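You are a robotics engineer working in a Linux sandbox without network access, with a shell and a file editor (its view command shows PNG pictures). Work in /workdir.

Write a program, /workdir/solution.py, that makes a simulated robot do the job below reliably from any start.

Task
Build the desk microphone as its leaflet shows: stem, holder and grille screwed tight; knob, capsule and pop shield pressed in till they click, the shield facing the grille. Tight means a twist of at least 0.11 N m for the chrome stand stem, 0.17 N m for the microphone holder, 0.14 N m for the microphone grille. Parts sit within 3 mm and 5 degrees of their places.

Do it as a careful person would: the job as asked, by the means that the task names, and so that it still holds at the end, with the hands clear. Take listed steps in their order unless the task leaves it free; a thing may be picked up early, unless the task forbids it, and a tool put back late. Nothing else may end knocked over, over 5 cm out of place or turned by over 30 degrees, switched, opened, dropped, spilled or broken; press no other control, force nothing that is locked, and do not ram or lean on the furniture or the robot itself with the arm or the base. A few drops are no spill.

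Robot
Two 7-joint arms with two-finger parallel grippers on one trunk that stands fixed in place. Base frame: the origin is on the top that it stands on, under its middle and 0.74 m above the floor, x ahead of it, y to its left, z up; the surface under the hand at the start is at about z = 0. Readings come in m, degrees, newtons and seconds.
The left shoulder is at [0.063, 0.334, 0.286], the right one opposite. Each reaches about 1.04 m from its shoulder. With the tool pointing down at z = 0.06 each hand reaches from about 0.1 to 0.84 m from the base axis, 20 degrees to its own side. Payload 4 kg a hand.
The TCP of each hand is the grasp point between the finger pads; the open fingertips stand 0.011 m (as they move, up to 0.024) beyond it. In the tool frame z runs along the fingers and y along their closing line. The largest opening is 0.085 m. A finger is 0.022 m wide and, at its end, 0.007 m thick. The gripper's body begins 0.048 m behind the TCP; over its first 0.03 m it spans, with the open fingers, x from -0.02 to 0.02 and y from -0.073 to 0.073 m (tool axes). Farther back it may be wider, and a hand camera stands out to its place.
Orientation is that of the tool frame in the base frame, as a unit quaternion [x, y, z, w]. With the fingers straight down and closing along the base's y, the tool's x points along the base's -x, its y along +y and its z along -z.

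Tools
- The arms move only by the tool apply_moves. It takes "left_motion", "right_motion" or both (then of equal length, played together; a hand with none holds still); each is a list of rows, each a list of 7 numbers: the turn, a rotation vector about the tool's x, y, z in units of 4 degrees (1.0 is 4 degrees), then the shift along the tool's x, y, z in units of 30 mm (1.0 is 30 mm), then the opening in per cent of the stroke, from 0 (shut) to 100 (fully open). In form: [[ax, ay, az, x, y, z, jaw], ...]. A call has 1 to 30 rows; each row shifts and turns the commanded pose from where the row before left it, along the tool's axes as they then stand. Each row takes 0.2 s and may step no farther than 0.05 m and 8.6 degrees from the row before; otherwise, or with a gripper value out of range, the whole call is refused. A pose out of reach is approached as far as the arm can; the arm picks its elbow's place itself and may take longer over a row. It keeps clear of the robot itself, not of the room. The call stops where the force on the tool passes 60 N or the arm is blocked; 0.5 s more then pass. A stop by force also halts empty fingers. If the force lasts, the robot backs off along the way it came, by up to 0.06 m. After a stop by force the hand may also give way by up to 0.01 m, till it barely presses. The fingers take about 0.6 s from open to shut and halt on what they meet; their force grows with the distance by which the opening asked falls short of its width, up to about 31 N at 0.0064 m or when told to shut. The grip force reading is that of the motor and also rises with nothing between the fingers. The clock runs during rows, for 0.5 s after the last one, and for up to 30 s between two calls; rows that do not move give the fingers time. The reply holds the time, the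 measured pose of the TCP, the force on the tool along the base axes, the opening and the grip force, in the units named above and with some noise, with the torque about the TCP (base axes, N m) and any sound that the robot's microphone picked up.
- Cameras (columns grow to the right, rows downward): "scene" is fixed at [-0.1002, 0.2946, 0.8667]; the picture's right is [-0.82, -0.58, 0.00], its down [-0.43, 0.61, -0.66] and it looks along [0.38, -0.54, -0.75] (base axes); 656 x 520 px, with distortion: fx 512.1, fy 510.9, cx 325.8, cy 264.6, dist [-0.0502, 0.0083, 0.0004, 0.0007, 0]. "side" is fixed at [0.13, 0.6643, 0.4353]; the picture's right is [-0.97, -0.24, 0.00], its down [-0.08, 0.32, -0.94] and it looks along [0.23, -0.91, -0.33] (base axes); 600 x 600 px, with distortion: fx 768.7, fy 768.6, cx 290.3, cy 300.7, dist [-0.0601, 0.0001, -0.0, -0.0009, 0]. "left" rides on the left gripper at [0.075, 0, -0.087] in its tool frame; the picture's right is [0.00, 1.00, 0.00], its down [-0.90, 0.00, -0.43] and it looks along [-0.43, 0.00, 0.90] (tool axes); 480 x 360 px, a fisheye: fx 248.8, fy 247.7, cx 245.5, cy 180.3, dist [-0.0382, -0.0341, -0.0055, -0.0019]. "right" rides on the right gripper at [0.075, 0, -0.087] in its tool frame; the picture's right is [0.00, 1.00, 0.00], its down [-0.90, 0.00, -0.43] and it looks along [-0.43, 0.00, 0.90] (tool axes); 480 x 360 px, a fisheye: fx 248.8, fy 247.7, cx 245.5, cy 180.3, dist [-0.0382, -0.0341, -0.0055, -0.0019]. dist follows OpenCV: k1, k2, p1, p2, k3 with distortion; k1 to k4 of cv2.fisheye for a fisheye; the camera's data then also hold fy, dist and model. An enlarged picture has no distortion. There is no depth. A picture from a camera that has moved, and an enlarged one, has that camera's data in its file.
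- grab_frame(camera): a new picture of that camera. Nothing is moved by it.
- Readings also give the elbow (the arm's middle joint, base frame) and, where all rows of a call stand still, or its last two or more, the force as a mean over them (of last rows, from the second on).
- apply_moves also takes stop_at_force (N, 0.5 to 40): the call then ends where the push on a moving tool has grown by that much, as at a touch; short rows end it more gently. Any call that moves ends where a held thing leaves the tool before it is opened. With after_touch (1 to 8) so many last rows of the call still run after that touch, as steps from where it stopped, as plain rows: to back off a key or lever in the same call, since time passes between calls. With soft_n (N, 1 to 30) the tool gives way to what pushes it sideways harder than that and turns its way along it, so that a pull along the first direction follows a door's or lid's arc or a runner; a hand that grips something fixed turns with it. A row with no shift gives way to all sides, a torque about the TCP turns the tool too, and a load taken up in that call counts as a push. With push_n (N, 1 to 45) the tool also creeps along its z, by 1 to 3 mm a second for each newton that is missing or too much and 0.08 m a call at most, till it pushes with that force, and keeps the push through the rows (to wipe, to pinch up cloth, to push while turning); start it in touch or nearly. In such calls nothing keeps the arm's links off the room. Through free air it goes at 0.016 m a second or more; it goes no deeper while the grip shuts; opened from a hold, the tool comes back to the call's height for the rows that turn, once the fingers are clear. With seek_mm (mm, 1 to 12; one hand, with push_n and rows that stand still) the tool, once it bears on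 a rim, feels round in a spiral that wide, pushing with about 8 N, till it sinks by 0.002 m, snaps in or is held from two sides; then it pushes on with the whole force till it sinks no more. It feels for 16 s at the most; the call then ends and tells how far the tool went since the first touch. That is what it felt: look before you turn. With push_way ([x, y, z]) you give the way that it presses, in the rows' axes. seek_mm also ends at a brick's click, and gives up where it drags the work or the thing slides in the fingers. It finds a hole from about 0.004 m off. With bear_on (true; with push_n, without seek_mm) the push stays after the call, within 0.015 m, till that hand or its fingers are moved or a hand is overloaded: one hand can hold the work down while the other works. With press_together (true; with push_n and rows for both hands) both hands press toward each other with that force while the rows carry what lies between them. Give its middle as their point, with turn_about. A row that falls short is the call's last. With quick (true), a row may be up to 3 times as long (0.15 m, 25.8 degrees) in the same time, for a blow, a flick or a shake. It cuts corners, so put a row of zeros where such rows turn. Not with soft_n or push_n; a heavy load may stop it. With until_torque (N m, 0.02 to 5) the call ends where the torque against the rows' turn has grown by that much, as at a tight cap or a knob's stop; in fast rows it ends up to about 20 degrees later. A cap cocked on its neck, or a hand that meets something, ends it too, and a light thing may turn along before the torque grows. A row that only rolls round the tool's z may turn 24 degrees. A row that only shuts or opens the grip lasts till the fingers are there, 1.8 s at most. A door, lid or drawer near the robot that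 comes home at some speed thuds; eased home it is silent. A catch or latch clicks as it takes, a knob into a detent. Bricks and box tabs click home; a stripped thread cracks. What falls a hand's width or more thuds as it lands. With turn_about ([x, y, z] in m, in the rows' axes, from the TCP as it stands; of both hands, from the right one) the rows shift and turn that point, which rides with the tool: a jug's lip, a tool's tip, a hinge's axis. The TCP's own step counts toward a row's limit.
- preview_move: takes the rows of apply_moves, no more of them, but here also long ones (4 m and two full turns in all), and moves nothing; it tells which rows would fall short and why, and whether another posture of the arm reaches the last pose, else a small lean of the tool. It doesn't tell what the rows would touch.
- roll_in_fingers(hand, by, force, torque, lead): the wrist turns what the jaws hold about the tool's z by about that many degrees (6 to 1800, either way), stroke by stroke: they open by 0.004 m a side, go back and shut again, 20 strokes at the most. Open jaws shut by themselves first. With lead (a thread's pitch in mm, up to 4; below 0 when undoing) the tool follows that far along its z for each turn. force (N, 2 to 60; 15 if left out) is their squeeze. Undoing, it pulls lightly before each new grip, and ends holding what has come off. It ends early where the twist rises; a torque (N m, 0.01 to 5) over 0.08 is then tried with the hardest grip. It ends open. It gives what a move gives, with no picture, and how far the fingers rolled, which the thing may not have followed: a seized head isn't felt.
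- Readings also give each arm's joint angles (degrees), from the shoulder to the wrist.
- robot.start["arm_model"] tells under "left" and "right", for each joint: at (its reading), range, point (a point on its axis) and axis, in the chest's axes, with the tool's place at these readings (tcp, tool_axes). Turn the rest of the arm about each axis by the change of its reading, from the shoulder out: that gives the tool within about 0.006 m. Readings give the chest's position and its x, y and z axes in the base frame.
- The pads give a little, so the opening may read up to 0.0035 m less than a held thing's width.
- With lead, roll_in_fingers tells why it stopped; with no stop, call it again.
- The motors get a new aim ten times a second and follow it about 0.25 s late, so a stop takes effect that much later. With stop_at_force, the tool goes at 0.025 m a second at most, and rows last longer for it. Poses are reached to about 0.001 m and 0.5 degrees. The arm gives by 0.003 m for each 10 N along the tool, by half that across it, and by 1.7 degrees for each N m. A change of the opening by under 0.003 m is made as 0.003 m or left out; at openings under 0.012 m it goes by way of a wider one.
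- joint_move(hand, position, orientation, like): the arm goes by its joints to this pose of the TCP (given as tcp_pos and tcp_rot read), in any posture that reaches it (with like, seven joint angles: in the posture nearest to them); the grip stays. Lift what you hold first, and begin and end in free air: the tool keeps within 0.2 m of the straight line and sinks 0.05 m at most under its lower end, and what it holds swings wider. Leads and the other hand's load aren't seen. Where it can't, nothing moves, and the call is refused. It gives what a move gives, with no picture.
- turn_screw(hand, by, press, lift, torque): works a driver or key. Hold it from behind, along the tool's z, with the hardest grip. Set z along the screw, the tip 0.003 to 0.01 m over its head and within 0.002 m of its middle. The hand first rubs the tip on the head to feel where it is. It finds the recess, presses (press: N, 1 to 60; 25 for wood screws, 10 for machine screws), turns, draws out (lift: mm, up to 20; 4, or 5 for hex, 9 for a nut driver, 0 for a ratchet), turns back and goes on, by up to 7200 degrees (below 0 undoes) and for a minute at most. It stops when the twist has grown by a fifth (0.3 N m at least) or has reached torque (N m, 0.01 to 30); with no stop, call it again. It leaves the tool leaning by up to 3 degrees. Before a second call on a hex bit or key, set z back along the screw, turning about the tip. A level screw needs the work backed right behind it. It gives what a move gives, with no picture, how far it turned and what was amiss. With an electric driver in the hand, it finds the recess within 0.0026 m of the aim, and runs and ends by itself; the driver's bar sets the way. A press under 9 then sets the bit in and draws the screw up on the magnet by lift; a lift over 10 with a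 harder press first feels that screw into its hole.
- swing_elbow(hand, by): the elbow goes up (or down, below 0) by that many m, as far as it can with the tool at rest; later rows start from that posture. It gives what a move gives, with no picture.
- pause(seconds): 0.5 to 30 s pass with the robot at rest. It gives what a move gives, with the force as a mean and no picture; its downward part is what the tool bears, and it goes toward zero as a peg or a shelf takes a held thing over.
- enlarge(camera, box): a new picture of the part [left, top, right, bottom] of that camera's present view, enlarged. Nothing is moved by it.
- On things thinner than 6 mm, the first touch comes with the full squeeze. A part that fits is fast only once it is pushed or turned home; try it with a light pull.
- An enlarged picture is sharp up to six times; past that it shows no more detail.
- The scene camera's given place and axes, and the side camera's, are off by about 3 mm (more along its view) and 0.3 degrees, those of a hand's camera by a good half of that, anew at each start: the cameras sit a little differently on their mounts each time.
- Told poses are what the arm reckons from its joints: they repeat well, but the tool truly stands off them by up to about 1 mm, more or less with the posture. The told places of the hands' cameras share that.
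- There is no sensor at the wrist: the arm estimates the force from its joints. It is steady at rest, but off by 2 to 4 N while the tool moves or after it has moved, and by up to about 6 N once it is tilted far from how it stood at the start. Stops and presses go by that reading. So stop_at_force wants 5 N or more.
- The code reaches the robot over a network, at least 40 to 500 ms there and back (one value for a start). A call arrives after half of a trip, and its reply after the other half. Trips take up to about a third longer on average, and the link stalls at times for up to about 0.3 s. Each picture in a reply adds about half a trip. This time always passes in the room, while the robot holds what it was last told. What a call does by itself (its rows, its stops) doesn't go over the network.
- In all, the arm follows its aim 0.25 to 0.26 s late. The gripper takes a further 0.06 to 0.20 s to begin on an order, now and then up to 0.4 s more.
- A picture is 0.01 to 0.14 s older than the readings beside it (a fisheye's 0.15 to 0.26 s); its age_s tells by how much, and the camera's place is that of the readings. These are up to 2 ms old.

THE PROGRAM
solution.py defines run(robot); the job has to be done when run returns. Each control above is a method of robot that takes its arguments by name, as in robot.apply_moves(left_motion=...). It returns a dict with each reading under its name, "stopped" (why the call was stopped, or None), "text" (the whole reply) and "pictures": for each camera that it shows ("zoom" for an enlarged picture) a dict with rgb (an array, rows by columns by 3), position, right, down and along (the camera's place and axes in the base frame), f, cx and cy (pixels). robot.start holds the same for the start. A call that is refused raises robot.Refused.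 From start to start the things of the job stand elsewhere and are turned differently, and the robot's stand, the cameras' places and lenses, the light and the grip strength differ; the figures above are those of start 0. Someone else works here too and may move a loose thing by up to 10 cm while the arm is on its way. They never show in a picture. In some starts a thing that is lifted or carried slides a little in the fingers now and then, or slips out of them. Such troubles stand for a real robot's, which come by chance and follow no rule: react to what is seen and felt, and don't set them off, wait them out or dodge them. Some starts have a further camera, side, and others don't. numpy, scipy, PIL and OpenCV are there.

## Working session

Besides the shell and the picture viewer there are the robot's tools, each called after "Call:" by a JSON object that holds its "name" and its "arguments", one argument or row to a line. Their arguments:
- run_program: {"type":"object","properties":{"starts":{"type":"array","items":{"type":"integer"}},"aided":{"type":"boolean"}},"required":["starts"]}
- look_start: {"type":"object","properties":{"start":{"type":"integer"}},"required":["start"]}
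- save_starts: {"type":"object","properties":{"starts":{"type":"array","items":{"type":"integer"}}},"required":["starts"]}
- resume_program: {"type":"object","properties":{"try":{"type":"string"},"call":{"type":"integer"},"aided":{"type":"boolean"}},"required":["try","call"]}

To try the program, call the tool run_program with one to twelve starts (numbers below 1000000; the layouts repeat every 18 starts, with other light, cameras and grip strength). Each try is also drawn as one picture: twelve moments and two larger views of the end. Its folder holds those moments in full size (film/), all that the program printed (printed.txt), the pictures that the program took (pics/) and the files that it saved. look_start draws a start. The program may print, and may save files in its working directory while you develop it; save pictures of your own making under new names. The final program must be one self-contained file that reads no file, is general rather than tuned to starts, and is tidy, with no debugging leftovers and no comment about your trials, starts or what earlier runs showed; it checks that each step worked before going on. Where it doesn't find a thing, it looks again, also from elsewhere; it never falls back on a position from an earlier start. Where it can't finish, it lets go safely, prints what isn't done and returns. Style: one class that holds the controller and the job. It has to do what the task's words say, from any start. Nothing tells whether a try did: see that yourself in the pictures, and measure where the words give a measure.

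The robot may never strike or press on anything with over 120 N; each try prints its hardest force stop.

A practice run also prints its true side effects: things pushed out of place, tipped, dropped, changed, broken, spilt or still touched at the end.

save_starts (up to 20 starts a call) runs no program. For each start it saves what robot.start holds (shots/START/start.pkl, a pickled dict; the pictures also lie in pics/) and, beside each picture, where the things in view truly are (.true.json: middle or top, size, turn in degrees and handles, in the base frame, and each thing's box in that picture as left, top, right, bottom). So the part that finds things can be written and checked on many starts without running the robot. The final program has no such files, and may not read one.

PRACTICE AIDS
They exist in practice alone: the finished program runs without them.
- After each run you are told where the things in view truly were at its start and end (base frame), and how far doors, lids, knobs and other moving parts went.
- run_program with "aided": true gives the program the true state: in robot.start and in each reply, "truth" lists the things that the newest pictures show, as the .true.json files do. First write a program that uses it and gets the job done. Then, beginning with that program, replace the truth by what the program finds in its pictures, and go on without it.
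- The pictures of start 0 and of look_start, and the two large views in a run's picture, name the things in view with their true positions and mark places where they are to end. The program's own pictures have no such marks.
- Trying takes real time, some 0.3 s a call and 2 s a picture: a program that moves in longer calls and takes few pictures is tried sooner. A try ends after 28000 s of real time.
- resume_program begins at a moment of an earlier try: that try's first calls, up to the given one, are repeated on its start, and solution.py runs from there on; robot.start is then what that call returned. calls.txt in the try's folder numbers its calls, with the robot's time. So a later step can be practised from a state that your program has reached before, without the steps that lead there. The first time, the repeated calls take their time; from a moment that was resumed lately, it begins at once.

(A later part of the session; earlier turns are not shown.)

View /tmp/a.png

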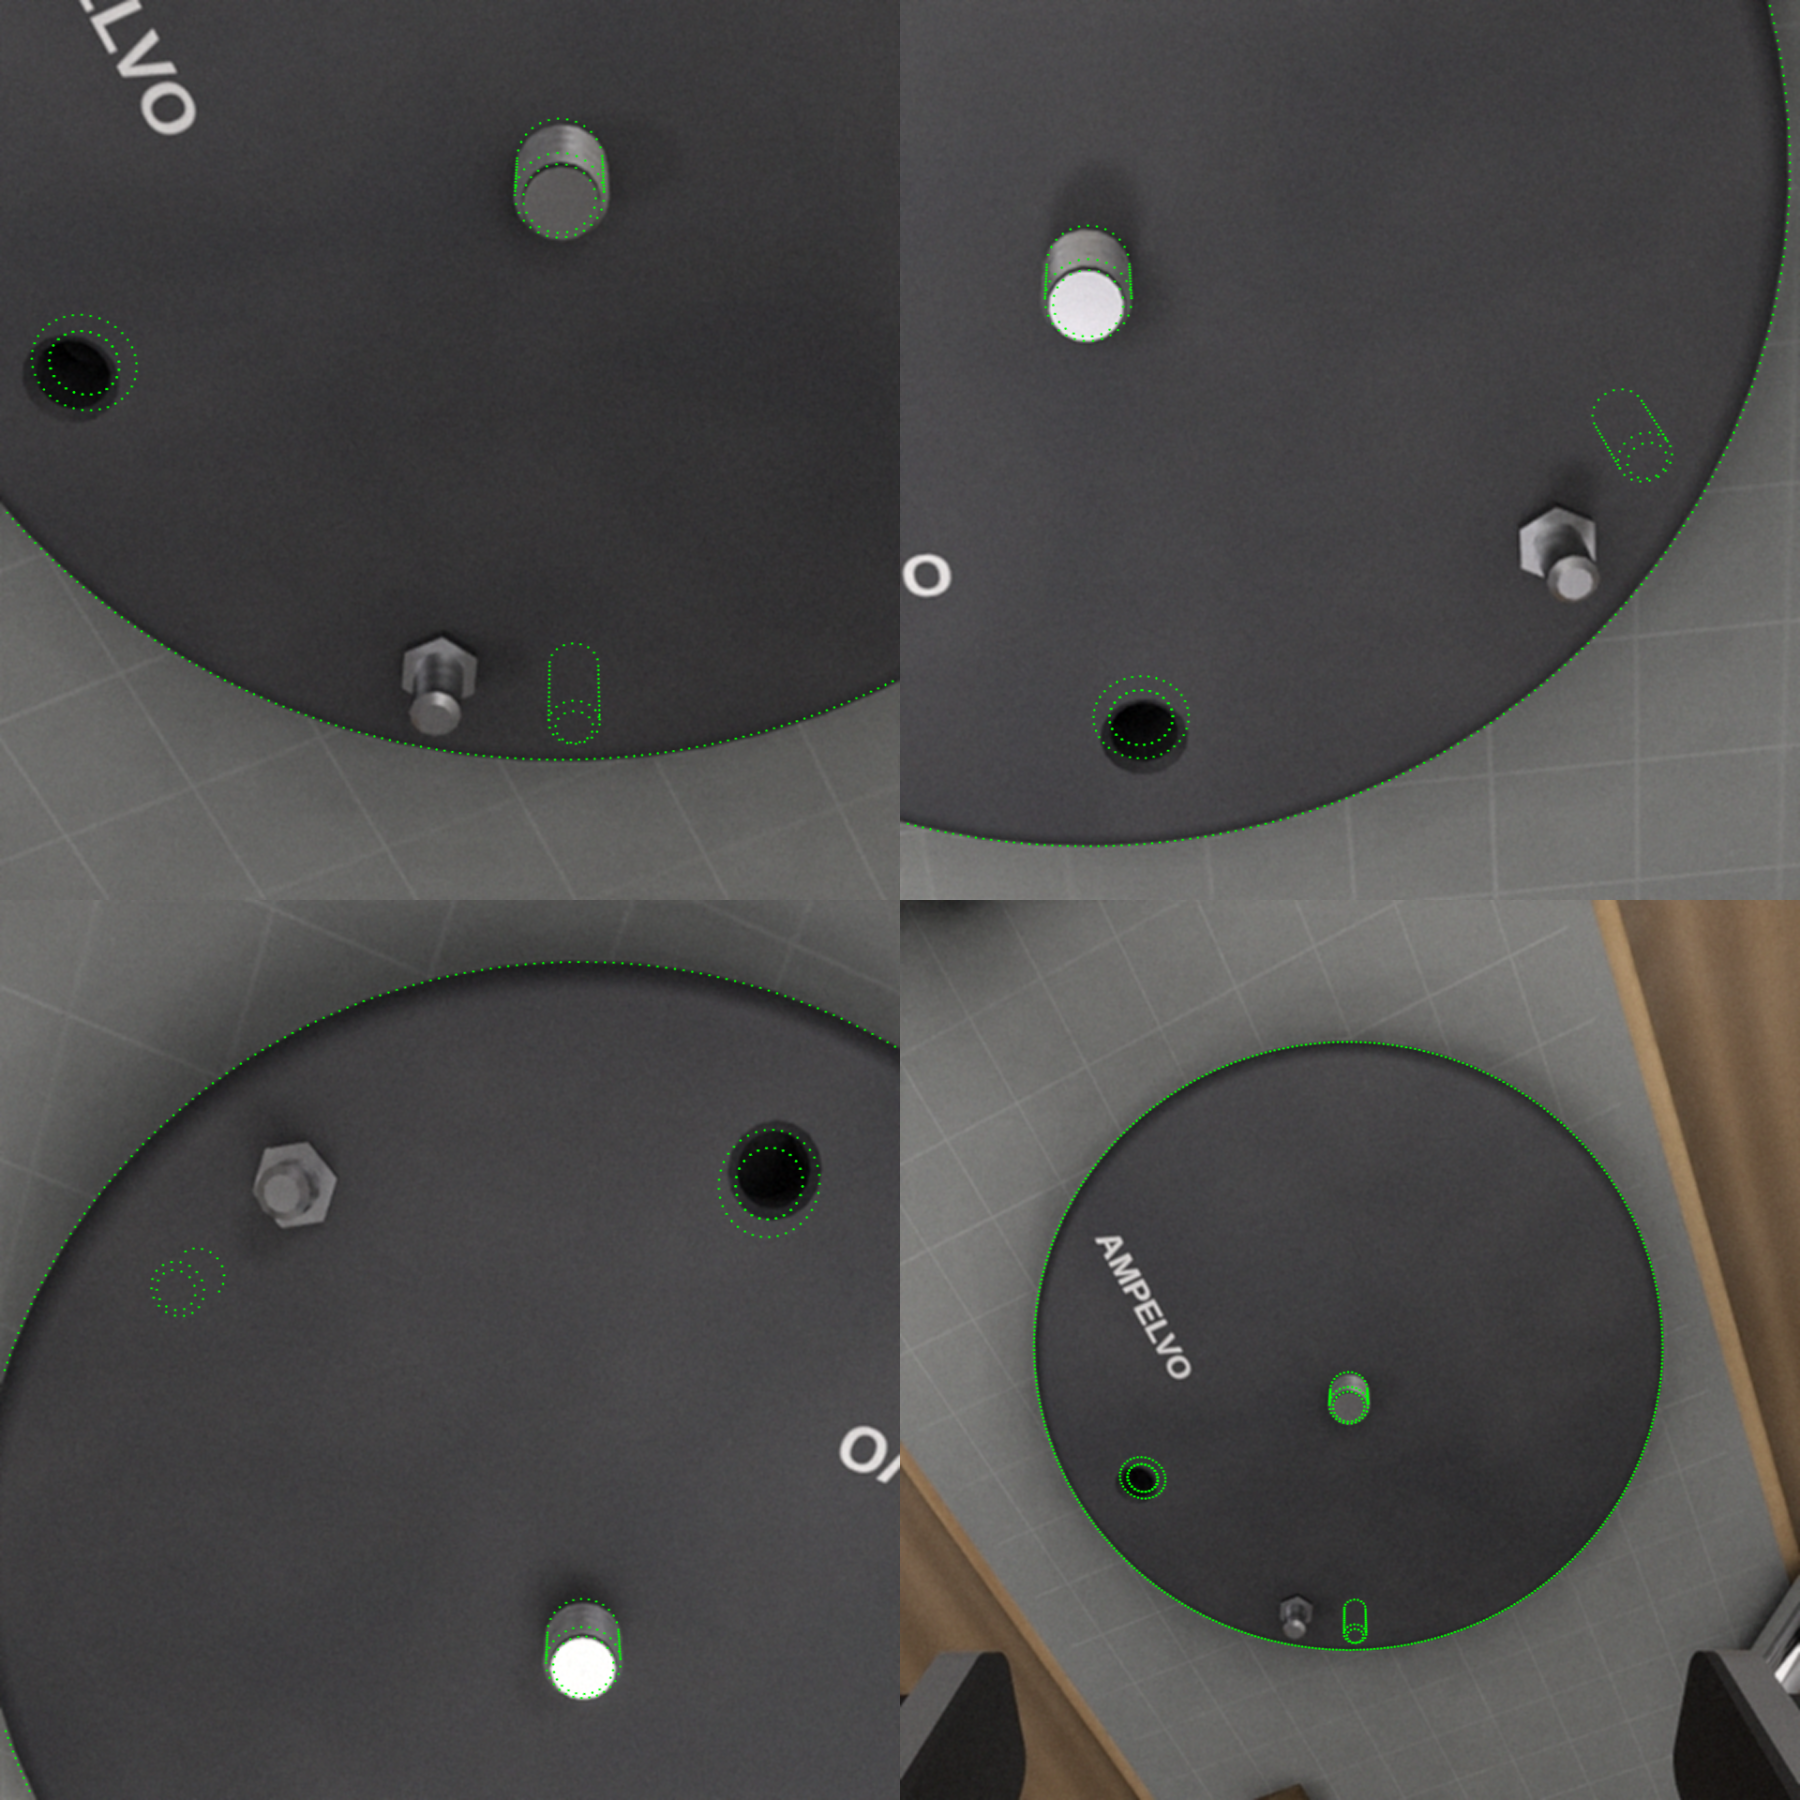

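```bash
cd /workdir && ls -la src dev runs && wc -l src/*.py dev/*.py && cat src/a_geometry.py src/b_arm.py
```

```text
dev:
total 40
drwxr-xr-x 3 agent agent 4096 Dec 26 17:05 .
drwxr-xr-x 8 agent agent 4096 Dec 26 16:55 ..
drwxr-xr-x 2 agent agent 4096 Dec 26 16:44 __pycache__
-rw-r--r-- 1 agent agent  238 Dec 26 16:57 build.py
-rw-r--r-- 1 agent agent 2600 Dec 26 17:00 collect.py
-rw-r--r-- 1 agent agent 4162 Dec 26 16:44 lib0.py
-rw-r--r-- 1 agent agent  477 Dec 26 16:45 mont.py
-rw-r--r-- 1 agent agent  971 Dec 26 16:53 ov.py
-rw-r--r-- 1 agent agent 1613 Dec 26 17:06 show.py

runs:
total 48
drwxr-xr-x 12 agent agent 4096 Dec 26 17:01 .
drwxr-xr-x  8 agent agent 4096 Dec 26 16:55 ..
drwxr-xr-x  4 agent agent 4096 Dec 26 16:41 002_start10
drwxr-xr-x  4 agent agent 4096 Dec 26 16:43 003_start10
drwxr-xr-x  4 agent agent 4096 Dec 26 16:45 004_start10
drwxr-xr-x  4 agent agent 4096 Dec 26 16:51 005_start0
drwxr-xr-x  4 agent agent 4096 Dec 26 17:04 007_start0
drwxr-xr-x  4 agent agent 4096 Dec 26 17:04 007_start1
drwxr-xr-x  4 agent agent 4096 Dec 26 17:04 007_start10
drwxr-xr-x  4 agent agent 4096 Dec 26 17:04 007_start2
drwxr-xr-x  4 agent agent 4096 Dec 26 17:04 007_start4
drwxr-xr-x  4 agent agent 4096 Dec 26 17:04 007_start7

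src:
total 52
drwxr-xr-x 2 agent agent  4096 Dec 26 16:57 .
drwxr-xr-x 8 agent agent  4096 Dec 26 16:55 ..
-rw-r--r-- 1 agent agent  3888 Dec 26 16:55 a_geometry.py
-rw-r--r-- 1 agent agent  6778 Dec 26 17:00 b_arm.py
-rw-r--r-- 1 agent agent  4006 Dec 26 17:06 c_parts.py
-rw-r--r-- 1 agent agent 10131 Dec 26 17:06 d_vision.py
-rw-r--r-- 1 agent agent 12812 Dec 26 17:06 e_control.py
  117 src/a_geometry.py
  128 src/b_arm.py
   66 src/c_parts.py
  188 src/d_vision.py
  239 src/e_control.py
    4 dev/build.py
   47 dev/collect.py
   70 dev/lib0.py
    9 dev/mont.py
   16 dev/ov.py
   26 dev/show.py
  910 total
"""Builds the desk microphone in the order of its leaflet.

Lengths are in metres and angles in degrees unless a name says otherwise. A pose is a 4 x 4 matrix in
the robot's base frame. A part's own frame has its origin in the middle of its foot and z along its axis.
"""
from functools import lru_cache
from types import SimpleNamespace

import cv2
import numpy as np
from scipy.optimize import least_squares
from scipy.spatial.transform import Rotation

HANDS = ("left", "right")
UP = np.array([0.0, 0.0, 1.0])


# ---------------------------------------------------------------- geometry

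def unit(vector):
    vector = np.asarray(vector, float)
    return vector / np.maximum(np.linalg.norm(vector, axis=-1, keepdims=True), 1e-12)


def pose(position=(0, 0, 0), rotation=np.eye(3)):
    matrix = np.eye(4)
    matrix[:3, :3], matrix[:3, 3] = rotation, position
    return matrix


def twist_pose(twist):
    """The pose for three shifts and a rotation vector in radians."""
    return pose(twist[:3], Rotation.from_rotvec(twist[3:]).as_matrix())


def inverse(matrix):
    return np.linalg.inv(matrix)


def transform(matrix, points):
    return np.asarray(points, float) @ matrix[:3, :3].T + matrix[:3, 3]


def shifted(matrix, shift):
    return pose(matrix[:3, 3] + shift, matrix[:3, :3])


def turn(axis, degrees):
    return Rotation.from_rotvec(unit(axis) * np.radians(degrees)).as_matrix()


def heading(degrees):
    return np.array([np.cos(np.radians(degrees)), np.sin(np.radians(degrees)), 0.0])


def azimuth(vector):
    return float(np.degrees(np.arctan2(vector[1], vector[0])))


def angle_between(first, second):
    return float(np.degrees(np.arccos(np.clip(unit(first) @ unit(second), -1, 1))))


def frame(z_axis, x_hint=(1.0, 0.013, 0.007)):
    """The rotation with this z axis whose x axis lies nearest to the hint."""
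    z_axis = unit(z_axis)
    y_axis = unit(np.cross(z_axis, x_hint))
    return np.column_stack([np.cross(y_axis, z_axis), y_axis, z_axis])


def pointing_down(camera_azimuth):
    return frame(-UP, heading(camera_azimuth))


def blend(start, end, share):
    swing = Rotation.from_matrix(start[:3, :3].T @ end[:3, :3]).as_rotvec()
    return pose(start[:3, 3] + share * (end[:3, 3] - start[:3, 3]),
                start[:3, :3] @ Rotation.from_rotvec(share * swing).as_matrix())


def gap(start, end):
    """The distance and the angle between two poses."""
    swing = Rotation.from_matrix(start[:3, :3].T @ end[:3, :3]).magnitude()
    return float(np.linalg.norm(end[:3, 3] - start[:3, 3])), float(np.degrees(swing))


def cylinder(start, end, radius):
    """The signed distance function of a cylinder."""
    start, end = np.asarray(start, float), np.asarray(end, float)
    middle, axis, half = (start + end) / 2, unit(end - start), np.linalg.norm(end - start) / 2

    def distance(points):
        offset = points - middle
        along = offset @ axis
        radial = np.sqrt(np.maximum(np.einsum("...i,...i", offset, offset) - along ** 2, 0)) - radius
        axial = np.abs(along) - half
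        return np.minimum(np.maximum(radial, axial), 0) + np.hypot(np.maximum(radial, 0), np.maximum(axial, 0))
    return distance


def box(place, low, high):
    """The signed distance function of a box between two corners in the frame of a pose."""
    middle, half = np.add(low, high) / 2, np.subtract(high, low) / 2

    def distance(points):
        excess = np.abs((points - place[:3, 3]) @ place[:3, :3] - middle) - half
        return np.minimum(excess.max(-1), 0) + np.linalg.norm(np.maximum(excess, 0), axis=-1)
    return distance


def clearance(centres, radii, obstacles):
    """The least room between sets of spheres and the obstacles, one value for each set."""
    room = np.full(centres.shape[:-2], 1.0)
    for obstacle in obstacles:
        room = np.minimum(room, (obstacle(centres) - radii).min(-1))
    return room


# ---------------------------------------------------------------- arm and hand

CAMERA_MOUNT = pose([0.075, 0, -0.087], np.array([[0, 1, 0], [-0.9026, 0, -0.4305], [-0.4305, 0, 0.9026]]).T)
FULL_OPENING = 0.085
PAD_HALF_WIDTH, PAD_LENGTH = 0.011, 0.0375
ELBOW_SWINGS = (0, 35, -35, 70, -70)


def fingertip(opening):
    """How far the fingertips stand beyond the TCP at this opening."""
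    return float(np.interp(opening, [0, 0.01, 0.022, 0.045, 0.06, 0.075, 0.085],
                           [0.0239, 0.0242, 0.0239, 0.0218, 0.0189, 0.0146, 0.0109]))


def finger_spheres(opening):
    """Rows of x, y, z and radius that cover both fingers in the tool frame."""
    half, tip = opening / 2, fingertip(opening)
    rows = [(x, half + 0.0035, tip - 0.0035 - 0.0075 * k, 0.0035) for x in (-0.0075, 0, 0.0075) for k in range(5)]
    rows += [(x, half + y, tip, 0.0) for x in (-PAD_HALF_WIDTH, PAD_HALF_WIDTH) for y in (0, 0.007)]
    rows += [(x, half + 0.0085, tip - 0.01 - 0.009 * k, 0.005) for x in (-0.003, 0.003) for k in range(4)]
    knuckle = np.array([0.055 + 0.12 * opening, -0.061 - 0.27 * opening])
    for share in np.linspace(0, 1, 4):
        outer = knuckle + share * (np.array([half + 0.023, tip - 0.046]) - knuckle)
        inner = (1 - share) * np.array([0.0127, -0.078]) + share * np.array([half + 0.007, tip - 0.044])
        rows += [(x, *outer, 0.009) for x in (-0.007, 0.007)] + [(x, *inner, 0.006) for x in (-0.014, 0, 0.014)]
    rows = np.array(rows)
    return np.vstack([rows, rows * [1, -1, 1, 1]])


def palm_spheres():
    """Rows of x, y, z and radius that cover the gripper's body, the cameras and the wrist."""
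    rows = [(0, 0, -0.068, 0.02), (0.082, 0, -0.102, 0.022), (0.055, 0, -0.115, 0.012), (0, 0, -0.31, 0.058)]
    rows += [(0, y, -0.085, 0.022) for y in (-0.022, 0.022)]
    rows += [(0.06, y, -0.148, 0.022) for y in (-0.03, 0, 0.03)]
    rows += [(-0.042, y, z, 0.018) for y in (-0.008, 0.008) for z in (-0.089, -0.107)]
    rows += [(0.022 * np.cos(a), 0.022 * np.sin(a), -0.11, 0.018) for a in np.radians(np.arange(0, 360, 45))]
    rows += [(0, 0, z, 0.044) for z in np.arange(-0.135, -0.3, -0.03)]
    return np.array(rows)


def hand_spheres(*openings):
    return np.vstack([palm_spheres()] + [finger_spheres(opening) for opening in openings])


def carried_by(tools, spheres):
    """The spheres' centres at each of the tool poses."""
    return spheres[:, :3] @ np.swapaxes(tools[..., :3, :3], -1, -2) + tools[..., None, :3, 3]


def arm_chain(model, chest):
    """The joints of one arm in the base frame."""
    limits = np.array(model["range"], float)
    return SimpleNamespace(
        at=np.array(model["at"], float), low=limits[:, 0], high=limits[:, 1],
        point=transform(chest, model["point"]), axis=unit(model["axis"]) @ chest[:3, :3].T,
        tool=chest @ pose(model["tcp"], Rotation.from_matrix(np.array(model["tool_axes"]).T).as_matrix()))


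def forward(arm, joints):
    """The tool poses, joint points and joint axes for rows of joint angles."""
    count = len(joints)
    rotation, shift = np.tile(np.eye(3), (count, 1, 1)), np.zeros((count, 3))
    points, axes = np.empty((count, 7, 3)), np.empty((count, 7, 3))
    for j in range(7):
        points[:, j], axes[:, j] = rotation @ arm.point[j] + shift, rotation @ arm.axis[j]
        angle = np.radians(joints[:, j] - arm.at[j])[:, None, None]
        skew = np.cross(np.eye(3), arm.axis[j])
        rotation = rotation @ (np.eye(3) + np.sin(angle) * skew + (1 - np.cos(angle)) * (skew @ skew))
        shift = points[:, j] - rotation @ arm.point[j]
    tools = np.tile(np.eye(4), (count, 1, 1))
    tools[:, :3, :3], tools[:, :3, 3] = rotation @ arm.tool[:3, :3], rotation @ arm.tool[:3, 3] + shift
    return tools, points, axes


def wrapped(degrees):
    return (np.asarray(degrees) + 180) % 360 - 180


def solve_joints(arm, targets, seeds, rounds=12):
    """Joint angles that reach the targets with the seeds' elbow swing, and whether they do."""
    joints = np.array(seeds, float)
    for _ in range(rounds):
        tools, points, axes = forward(arm, joints)
        swing = Rotation.from_matrix(targets[:, :3, :3] @ np.swapaxes(tools[:, :3, :3], 1, 2)).as_rotvec()
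        error = np.hstack([targets[:, :3, 3] - tools[:, :3, 3], 0.3 * swing])
        jacobian = np.concatenate([np.cross(axes, tools[:, None, :3, 3] - points), 0.3 * axes], 2)
        jacobian[:, 2] = 0
        normal = np.swapaxes(jacobian, 1, 2) @ jacobian + 1e-4 * np.eye(6)
        step = np.degrees(jacobian @ np.linalg.solve(normal, error[..., None]))[..., 0]
        joints += step / np.maximum(np.abs(step).max(1, keepdims=True) / 30, 1)
    return joints, np.linalg.norm(error, axis=1) < 0.001


def postures(arm, targets):
    """For each target the postures with the elbow up: joint angles and whether they reach it."""
    seeds = np.array([[0, 20, swing, 90, 0, 70, 0] for swing in ELBOW_SWINGS], float)
    _, points, _ = forward(arm, seeds)
    wrists = targets[:, :3, 3] - 0.31 * targets[:, :3, 2] - arm.point[0]
    resting = points[:, 5] - arm.point[0]
    facing = np.arctan2(wrists[:, 1], wrists[:, 0])[:, None] - np.arctan2(resting[:, 1], resting[:, 0])
    seeds = np.tile(seeds, (len(targets), 1, 1))
    seeds[..., 0] = wrapped(np.degrees(facing)) * np.sign(arm.axis[0, 2])
    repeated = np.repeat(targets, len(ELBOW_SWINGS), 0)
    plain, reached = solve_joints(arm, repeated, seeds.reshape(-1, 7), 22)
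    flipped, reached_flipped = solve_joints(arm, repeated, plain * [1, 1, 1, 1, 1, -1, 1] + [0, 0, 0, 0, 180, 0, 180], 6)
    shape = (len(targets), len(ELBOW_SWINGS))
    return (wrapped(np.concatenate([plain.reshape(*shape, 7), flipped.reshape(*shape, 7)], 1)),
            np.concatenate([reached.reshape(shape), reached_flipped.reshape(shape)], 1))


def strain(arm, joints):
    """How awkward postures are: near a joint's limit, a straight wrist or a low elbow; infinite if out of range."""
    spare = np.minimum(joints - arm.low, arm.high - joints)
    comfortable = np.array([40, 25, 40, 10, 40, 15, 45])
    cost = 2 * (np.clip(1 - spare / comfortable, 0, 1) ** 2).sum(-1) + (joints[..., 2] / 70) ** 2
    cost += 2 * np.clip(1 - np.abs(joints[..., 5]) / 25, 0, 1) ** 2 + 2 * np.clip(1 - joints[..., 3] / 30, 0, 1) ** 2
    return np.where((spare > [5, 5, 5, 2, 8, 4, 8]).all(-1), cost, np.inf)


def limb_spheres(points):
    """Centres and radii of spheres along the upper arm and the forearm."""
    shares = np.linspace(0, 1, 7)[:, None]
    upper = points[..., 1:2, :] + shares[3:] * (points[..., 3:4, :] - points[..., 1:2, :])
    lower = points[..., 3:4, :] + shares[1:] * (points[..., 5:6, :] - points[..., 3:4, :])
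    centres = np.concatenate([upper, lower], -2)
    return centres, np.full(centres.shape[-2], 0.058)
```

```bash
cd /workdir && cat src/c_parts.py src/d_vision.py
```

```text
# ---------------------------------------------------------------- the parts

def lathe(*profile, painted=()):
    """A solid of revolution from (radius, height) corners in mm, listed from its foot round the outside."""
    profile = np.array(profile, float) / 1000
    radius, height = profile.max(0)
    solid = np.zeros((int(height / 1e-4) + 3, int(radius / 1e-4) + 8), np.uint8)
    mirrored = np.where(profile[:, :1] == 0, profile - [5e-4, 0], profile)
    cv2.fillPoly(solid, [np.round((mirrored / 1e-4 + [5, 1]) * 16).astype(np.int32)], 1, shift=4)
    solid = cv2.erode(solid, np.ones((3, 3), np.uint8), borderValue=0)[1:, 5:]
    solid[:, :2] = solid[:, 2:3]
    before, after = unit(profile - np.roll(profile, 1, 0)), unit(np.roll(profile, -1, 0) - profile)
    crease = np.degrees(np.arccos(np.clip((before * after).sum(1), -1, 1)))
    return SimpleNamespace(profile=profile, radius=radius, height=height, solid=solid.astype(bool),
                           rims=np.vstack([profile[(crease > 25) & (profile[:, 0] > 0)],
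                                           np.reshape(painted, (-1, 2)) / 1000]))


def model(lathes=(), lines=(), middle=(0, 0, 0)):
    """What a thing's edges are made of: solids of revolution, each at a pose, and straight lines."""
    return SimpleNamespace(lathes=list(lathes), lines=list(lines), middle=np.array(middle, float))


SHAPES = {
    "knob": lathe((0, 12), (3.15, 12), (3.15, 1.4), (4.5, 0), (11, 0), (11, 16), (10, 17), (0, 17)),
    "stem": lathe((0, 13), (4.9, 13), (4.9, 1.4), (6.2, 0), (10.5, 0), (10.5, 16), (9, 19), (9, 54), (4.7, 54),
                  (4.7, 63), (3.7, 64), (0, 64)),
    "holder": lathe((0, 11), (4.9, 11), (4.9, 1.4), (6.2, 0), (13, 0), (13, 8), (25.5, 13), (25.5, 46), (23, 46),
                    (21.3, 44), (21.3, 16), (0, 16)),
    "body": lathe((0, 0), (19.5, 0), (21, 1.5), (21, 84), (17, 84), (17, 92), (16, 93), (5.3, 93), (4, 91.7), (4, 83),
                  (0, 83), painted=[(21, 77), (21, 80)]),
    "ring": lathe((21.5, 1), (22.5, 0), (28, 0), (28, 11), (27, 12), (21.5, 12)),
    "capsule": lathe((0, 0), (3, 0), (3.75, 1), (3.75, 8), (10.5, 8), (10.5, 12), (12, 12), (12, 26), (11, 27), (0, 27),
                     painted=[(10, 27)]),
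    "grille": lathe((0, 48), (17.3, 40), (17.3, 1), (18.3, 0), (21, 0), (21, 10), (20.5, 10), (20.5, 40), (17, 47), (8, 52), (0, 52)),
}
MODELS = {name: model([(shape, pose())], middle=(0, 0, shape.height / 2)) for name, shape in SHAPES.items()}

BOARD_TOP, BASE_TOP = 0.012, 0.018
SHAFT_AT, SOCKET_AT = np.array([-0.025, -0.06, BASE_TOP]), np.array([-0.06, 0, BASE_TOP])
MODELS["base"] = model([
    (lathe((0, 0), (80, 0), (80, 16), (79.4, 17.4), (78, 18), (0, 18)), pose()),
    (lathe((0, 0), (4.7, 0), (4.7, 12), (3.8, 13), (0, 13)), pose(BASE_TOP * UP)),
    (lathe((0, 0), (3, 0), (3, 13), (2.2, 14), (0, 14)), pose(SHAFT_AT)),
    (lathe((0, 0), (0, 0), (4, 0), (4, 0.01), (0, 0.01), painted=[(6, 0.01)]), pose(SOCKET_AT))], middle=BASE_TOP * UP)


def solids(name, place):
    """Distance functions that cover a thing."""
    if name == "board":
        return [box(place, (-0.115, -0.3, 0), (0.115, 0.3, 0.012))]
    if name == "base":
        return [cylinder(*transform(place, [(0, 0, 0), (0, 0, 0.02)]), 0.08), cylinder(*transform(place, [(0, 0, 0), (0, 0, 0.033)]), 0.006)]
    if name == "leaflet":
        slope = place @ pose(rotation=turn((0, 1, 0), 30))
        return [box(slope, (0, -0.21, 0), (0.1, 0.21, 0.306)), box(place, (0.06, -0.21, 0), (0.2, 0.21, 0.1))]
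    if name == "wall":
        return [box(place, (0, -2, 0), (1, 2, 2))]
    if name == "shield":
        return [cylinder(*transform(place, [(0, 0, 0), (0, 0, 0.17)]), 0.008),
                cylinder(*transform(place, [(-0.004, 0, 0.198), (0.004, 0, 0.198)]), 0.036)]
    if name.startswith('ball'): return [lambda P: np.linalg.norm(P-place[:3,3],axis=-1)-place[3,3]]
    shape = SHAPES[name]
    return [cylinder(*transform(place, [(0, 0, 0), (0, 0, shape.height)]), shape.radius)]


# ---------------------------------------------------------------- seeing edges

def lens_pixel(lens, local):
    """The pixel of a fisheye picture that shows a point of the camera's frame."""
    off_axis = np.radians(angle_between(local, UP))
    bent = off_axis * (1 + sum(k * off_axis ** (2 * n + 2) for n, k in enumerate(lens["dist"][:4])))
    return np.array([lens["cx"], lens["cy"]]) + np.array([lens["f"], lens.get("fy", lens["f"])]) * bent * unit(local[:2])


def project(view, points):
    local = (np.asarray(points) - view.place[:3, 3]) @ view.place[:3, :3]
    return view.centre + view.f * local[..., :2] / np.maximum(local[..., 2:], 1e-3)


def rays(view, pixels):
    flat = (np.asarray(pixels, float) - view.centre) / view.f
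    return np.concatenate([flat, np.ones_like(flat[..., :1])], -1) @ view.place[:3, :3].T


def on_level(view, pixels, height):
    """Where the pixels' rays meet the level plane at this height."""
    way = rays(view, pixels)
    return view.place[:3, 3] + way * (height - view.place[2, 3]) / np.minimum(way[..., 2:], -1e-3)


def pixel_size(view, point):
    return float((point - view.place[:3, 3]) @ view.place[:3, 2] / view.f)


def softened(view, level):
    """The picture as floats, blurred by about 2 ** level pixels."""
    if level not in view.blurred:
        view.blurred[level] = cv2.GaussianBlur(view.rgb.astype(np.float32), (0, 0), 0.8 * 2 ** level)
    return view.blurred[level]


def sample(image, pixels):
    pixels = pixels.astype(np.float32)
    flat = pixels.reshape(len(pixels), -1, 2)
    values = cv2.remap(image, flat, None, cv2.INTER_LINEAR, borderMode=cv2.BORDER_REPLICATE)
    return values.reshape(pixels.shape[:-1] + image.shape[2:])


def hand_mask(view):
    """The pixels that the camera's own gripper covers."""
    if view.covered is None:
        half, tip = view.opening / 2, fingertip(view.opening)
        blocks = [[(x, y, z) for x in (-0.021, 0.021) for y in (-0.045, 0.045) for z in (-0.06, -0.046)]]
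        for side in (-1, 1):
            blocks.append([(x, side * (half + y), z) for x in (-0.0118, 0.0118) for y in (-0.0006, 0.0078)
                           for z in (tip + 0.001, tip - 0.04)])
            blocks.append([(x, side * (half + y), z) for x in (-0.008, 0.008) for y in (0.005, 0.015)
                           for z in (tip - 0.004, tip - 0.04)])
            blocks.append([(x, side * y, z) for x in (-0.021, 0.021) for y, z in (
                (half + 0.001, tip - 0.038), (half + 0.032, tip - 0.038), (0.075, -0.06), (0.012, -0.06))])
        view.covered = np.zeros(view.rgb.shape[:2], np.uint8)
        for block in blocks:
            corners = np.clip(project(view, transform(view.tool, block)), -8000, 8000)
            cv2.fillConvexPoly(view.covered, cv2.convexHull(corners.astype(np.int32)), 1)
    return view.covered


def in_sight(view, pixels):
    size = np.array(view.rgb.shape[1::-1])
    inside = ((pixels > 2) & (pixels < size - 3)).all(-1)
    index = np.clip(pixels, 0, size - 1).astype(int)
    return inside & (hand_mask(view)[index[..., 1], index[..., 0]] == 0)


def lathe_outline(shape, eye, spacing):
    """Points and tangents on the rims and flanks of a solid of revolution that an eye can see."""
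    counts = np.maximum(2 * np.pi * shape.rims[:, 0] / spacing, 10).astype(int)
    angles = np.concatenate([(np.arange(n) + 0.5) * 2 * np.pi / n for n in counts])
    radii, heights = np.repeat(shape.rims, counts, 0).T
    slopes = np.zeros((len(angles), 2))

    starts, ways = shape.profile, np.roll(shape.profile, -1, 0) - shape.profile
    flank = (ways[:, 1] > 1e-6) & (starts[:, 0] + ways[:, 0] > 0)
    starts, ways = starts[flank], ways[flank]
    grazing = (starts[:, 0] + ways[:, 0] / ways[:, 1] * (eye[2] - starts[:, 1])) / max(np.hypot(*eye[:2]), 1e-9)
    counts = np.where(np.abs(grazing) < 1, np.round(np.linalg.norm(ways, axis=1) / spacing), 0).astype(int)
    shares = np.concatenate([(np.arange(n) + 0.5) / max(n, 1) for n in counts] + [[]])
    along = np.repeat(starts, counts, 0) + shares[:, None] * np.repeat(ways, counts, 0)
    spread = np.repeat(np.arccos(np.clip(grazing, -1, 1)), counts)
    facing = np.arctan2(eye[1], eye[0])
    round_rim = np.arange(len(angles) + 2 * len(spread)) < len(angles)
    angles = np.concatenate([angles, facing + spread, facing - spread])
    radii, heights = np.concatenate([radii, along[:, 0], along[:, 0]]), np.concatenate([heights, along[:, 1], along[:, 1]])
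    slopes = np.vstack([slopes, np.repeat(ways, counts, 0), np.repeat(ways, counts, 0)])

    cos, sin = np.cos(angles), np.sin(angles)
    points = np.column_stack([radii * cos, radii * sin, heights])
    tangents = np.column_stack([slopes[:, 0] * cos - round_rim * sin, slopes[:, 0] * sin + round_rim * cos, slopes[:, 1]])
    steps = np.hypot(2 * shape.radius, shape.height) * np.linspace(0.1, 1, 28)[:, None] ** 2
    trail = points[:, None] + unit(eye - points)[:, None] * steps
    rows = np.clip(trail[..., 2] / 1e-4, -1, len(shape.solid) - 1).astype(int)
    columns = np.minimum(np.hypot(trail[..., 0], trail[..., 1]) / 1e-4, shape.solid.shape[1] - 1).astype(int)
    seen = ~shape.solid[rows, columns].any(1)
    return points[seen], unit(tangents[seen])


def outline(model, place, view, spacing):
    """The model's visible edges: points in the base frame, their pixels and the edges' normals there."""
    points, tangents = [], []
    for shape, offset in model.lathes:
        frame_of = place @ offset
        found = lathe_outline(shape, (view.place[:3, 3] - frame_of[:3, 3]) @ frame_of[:3, :3], spacing)
        points.append(transform(frame_of, found[0]))
        tangents.append(found[1] @ frame_of[:3, :3].T)
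    for start, end in model.lines:
        start, end = transform(place, [start, end])
        count = int(np.linalg.norm(end - start) / spacing) + 1
        points.append(np.linspace(start, end, count + 2)[1:-1])
        tangents.append(np.tile(unit(end - start), (count, 1)))
    points, tangents = np.vstack(points), np.vstack(tangents)
    pixels = project(view, points)
    along = project(view, points + 1e-4 * tangents) - pixels
    length = np.linalg.norm(along, axis=1) * pixel_size(view, place[:3, 3]) / 1e-4
    keep = in_sight(view, pixels) & (length > 0.3)
    return points[keep], pixels[keep], unit(along[keep])[:, ::-1] * [1, -1]


def edge_profiles(view, pixels, normals, step, reach=8):
    """The contrast across each edge point at offsets of -reach to reach steps along its normal."""
    image = softened(view, int(np.clip(np.round(np.log2(step)), 0, 4)))
    across = np.arange(-reach - 0.5, reach + 1)[:, None, None] * step * normals[:, None, None, :]
    along = np.array([-2, -1, 0, 1, 2])[:, None] * 1.2 * step * (normals[:, ::-1] * [1, -1])[:, None, None, :]
    colours = sample(image, pixels[:, None, None, :] + across + along).mean(2)
    contrast = np.linalg.norm(np.diff(colours, axis=1), axis=2)
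    return contrast / (colours.mean((1, 2))[:, None] + 20)


def edge_equations(model, place, view, step_size, spacing):
    """Edge profiles, and how each edge moves, in steps, with the model's pose and the camera's mount."""
    points, pixels, normals = outline(model, place, view, spacing)
    if len(points) == 0:
        return np.zeros((0, 17)), np.zeros((0, 12))
    step = max(step_size / pixel_size(view, place[:3, 3]), 0.8)
    local = (points - view.place[:3, 3]) @ view.place[:3, :3]
    slope = np.column_stack([normals, -(normals * local[:, :2]).sum(1) / local[:, 2]]) * view.f / local[:, 2:] / step
    pull = slope @ view.place[:3, :3].T
    lever = points - transform(place, model.middle)
    moves = np.hstack([pull @ place[:3, :3], np.cross(lever, pull) @ place[:3, :3], -slope, -np.cross(local, slope)])
    return edge_profiles(view, pixels, normals, step), moves


def fit(model, place, views, steps, firmness=(0.02, 0.02, 0.02, 0.5, 0.5, 0.5), mount_firmness=None, spacing=0.002):
    """Pulls a model onto the edges in the pictures, from coarse steps to fine ones.

    The firmness is how far each shift and turn in the model's own frame is expected to be off. With a
    mount_firmness the camera's mount is corrected as well, in the views themselves.
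    """
    offsets = np.arange(-8, 9)
    prior = 1 / np.array([*firmness, *(mount_firmness or [1e-7] * 6)]) ** 2
    middle, total = pose(model.middle), np.zeros(12)
    for step_size in steps:
        found = [edge_equations(model, place, view, step_size, max(spacing, 3 * step_size)) for view in views]
        profiles, moves = np.vstack([f[0] for f in found]), np.vstack([f[1] for f in found])
        if len(profiles) < 8:
            break
        strength = np.minimum(profiles, 0.08 + 0.3 * profiles) ** 3
        change = np.zeros(12)
        for window in (3.5, 2.5, 1.8, 1.4, 1.2, 1.2):
            expected = moves @ change
            likely = strength * np.exp(-0.5 * ((offsets - expected[:, None]) / window) ** 2)
            mass = likely.sum(1) + 1e-18
            found_at = likely @ offsets / mass
            weight = mass / (mass + 0.03 ** 3 + 0.1 * strength.sum(1)) / (1 + ((found_at - expected) / window) ** 2)
            change = np.linalg.solve(moves.T @ (moves * weight[:, None]) + np.diag(prior),
                                     moves.T @ (weight * found_at) - prior * total)
        total += change
        place = place @ middle @ twist_pose(change[:6]) @ inverse(middle)
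        if mount_firmness:
            for view in views:
                view.place, view.covered = view.place @ twist_pose(change[6:]), None
    return place


def evidence(model, place, views, step_size=0.00025, spacing=0.0015):
    """The share of the model's edges that the pictures show where it has them, and how many points it has."""
    profiles = np.vstack([edge_equations(model, place, view, step_size, spacing)[0] for view in views])
    if len(profiles) < 8:
        return 0.0, 0
    peak, usual = profiles[:, 7:10].max(1), np.median(profiles, 1)
    crest = peak >= 0.9 * profiles[:, 6:11].max(1)
    return float((crest * np.clip((peak - 1.5 * usual - 0.01) / (0.03 + usual), 0, 1)).mean()), len(profiles)
```

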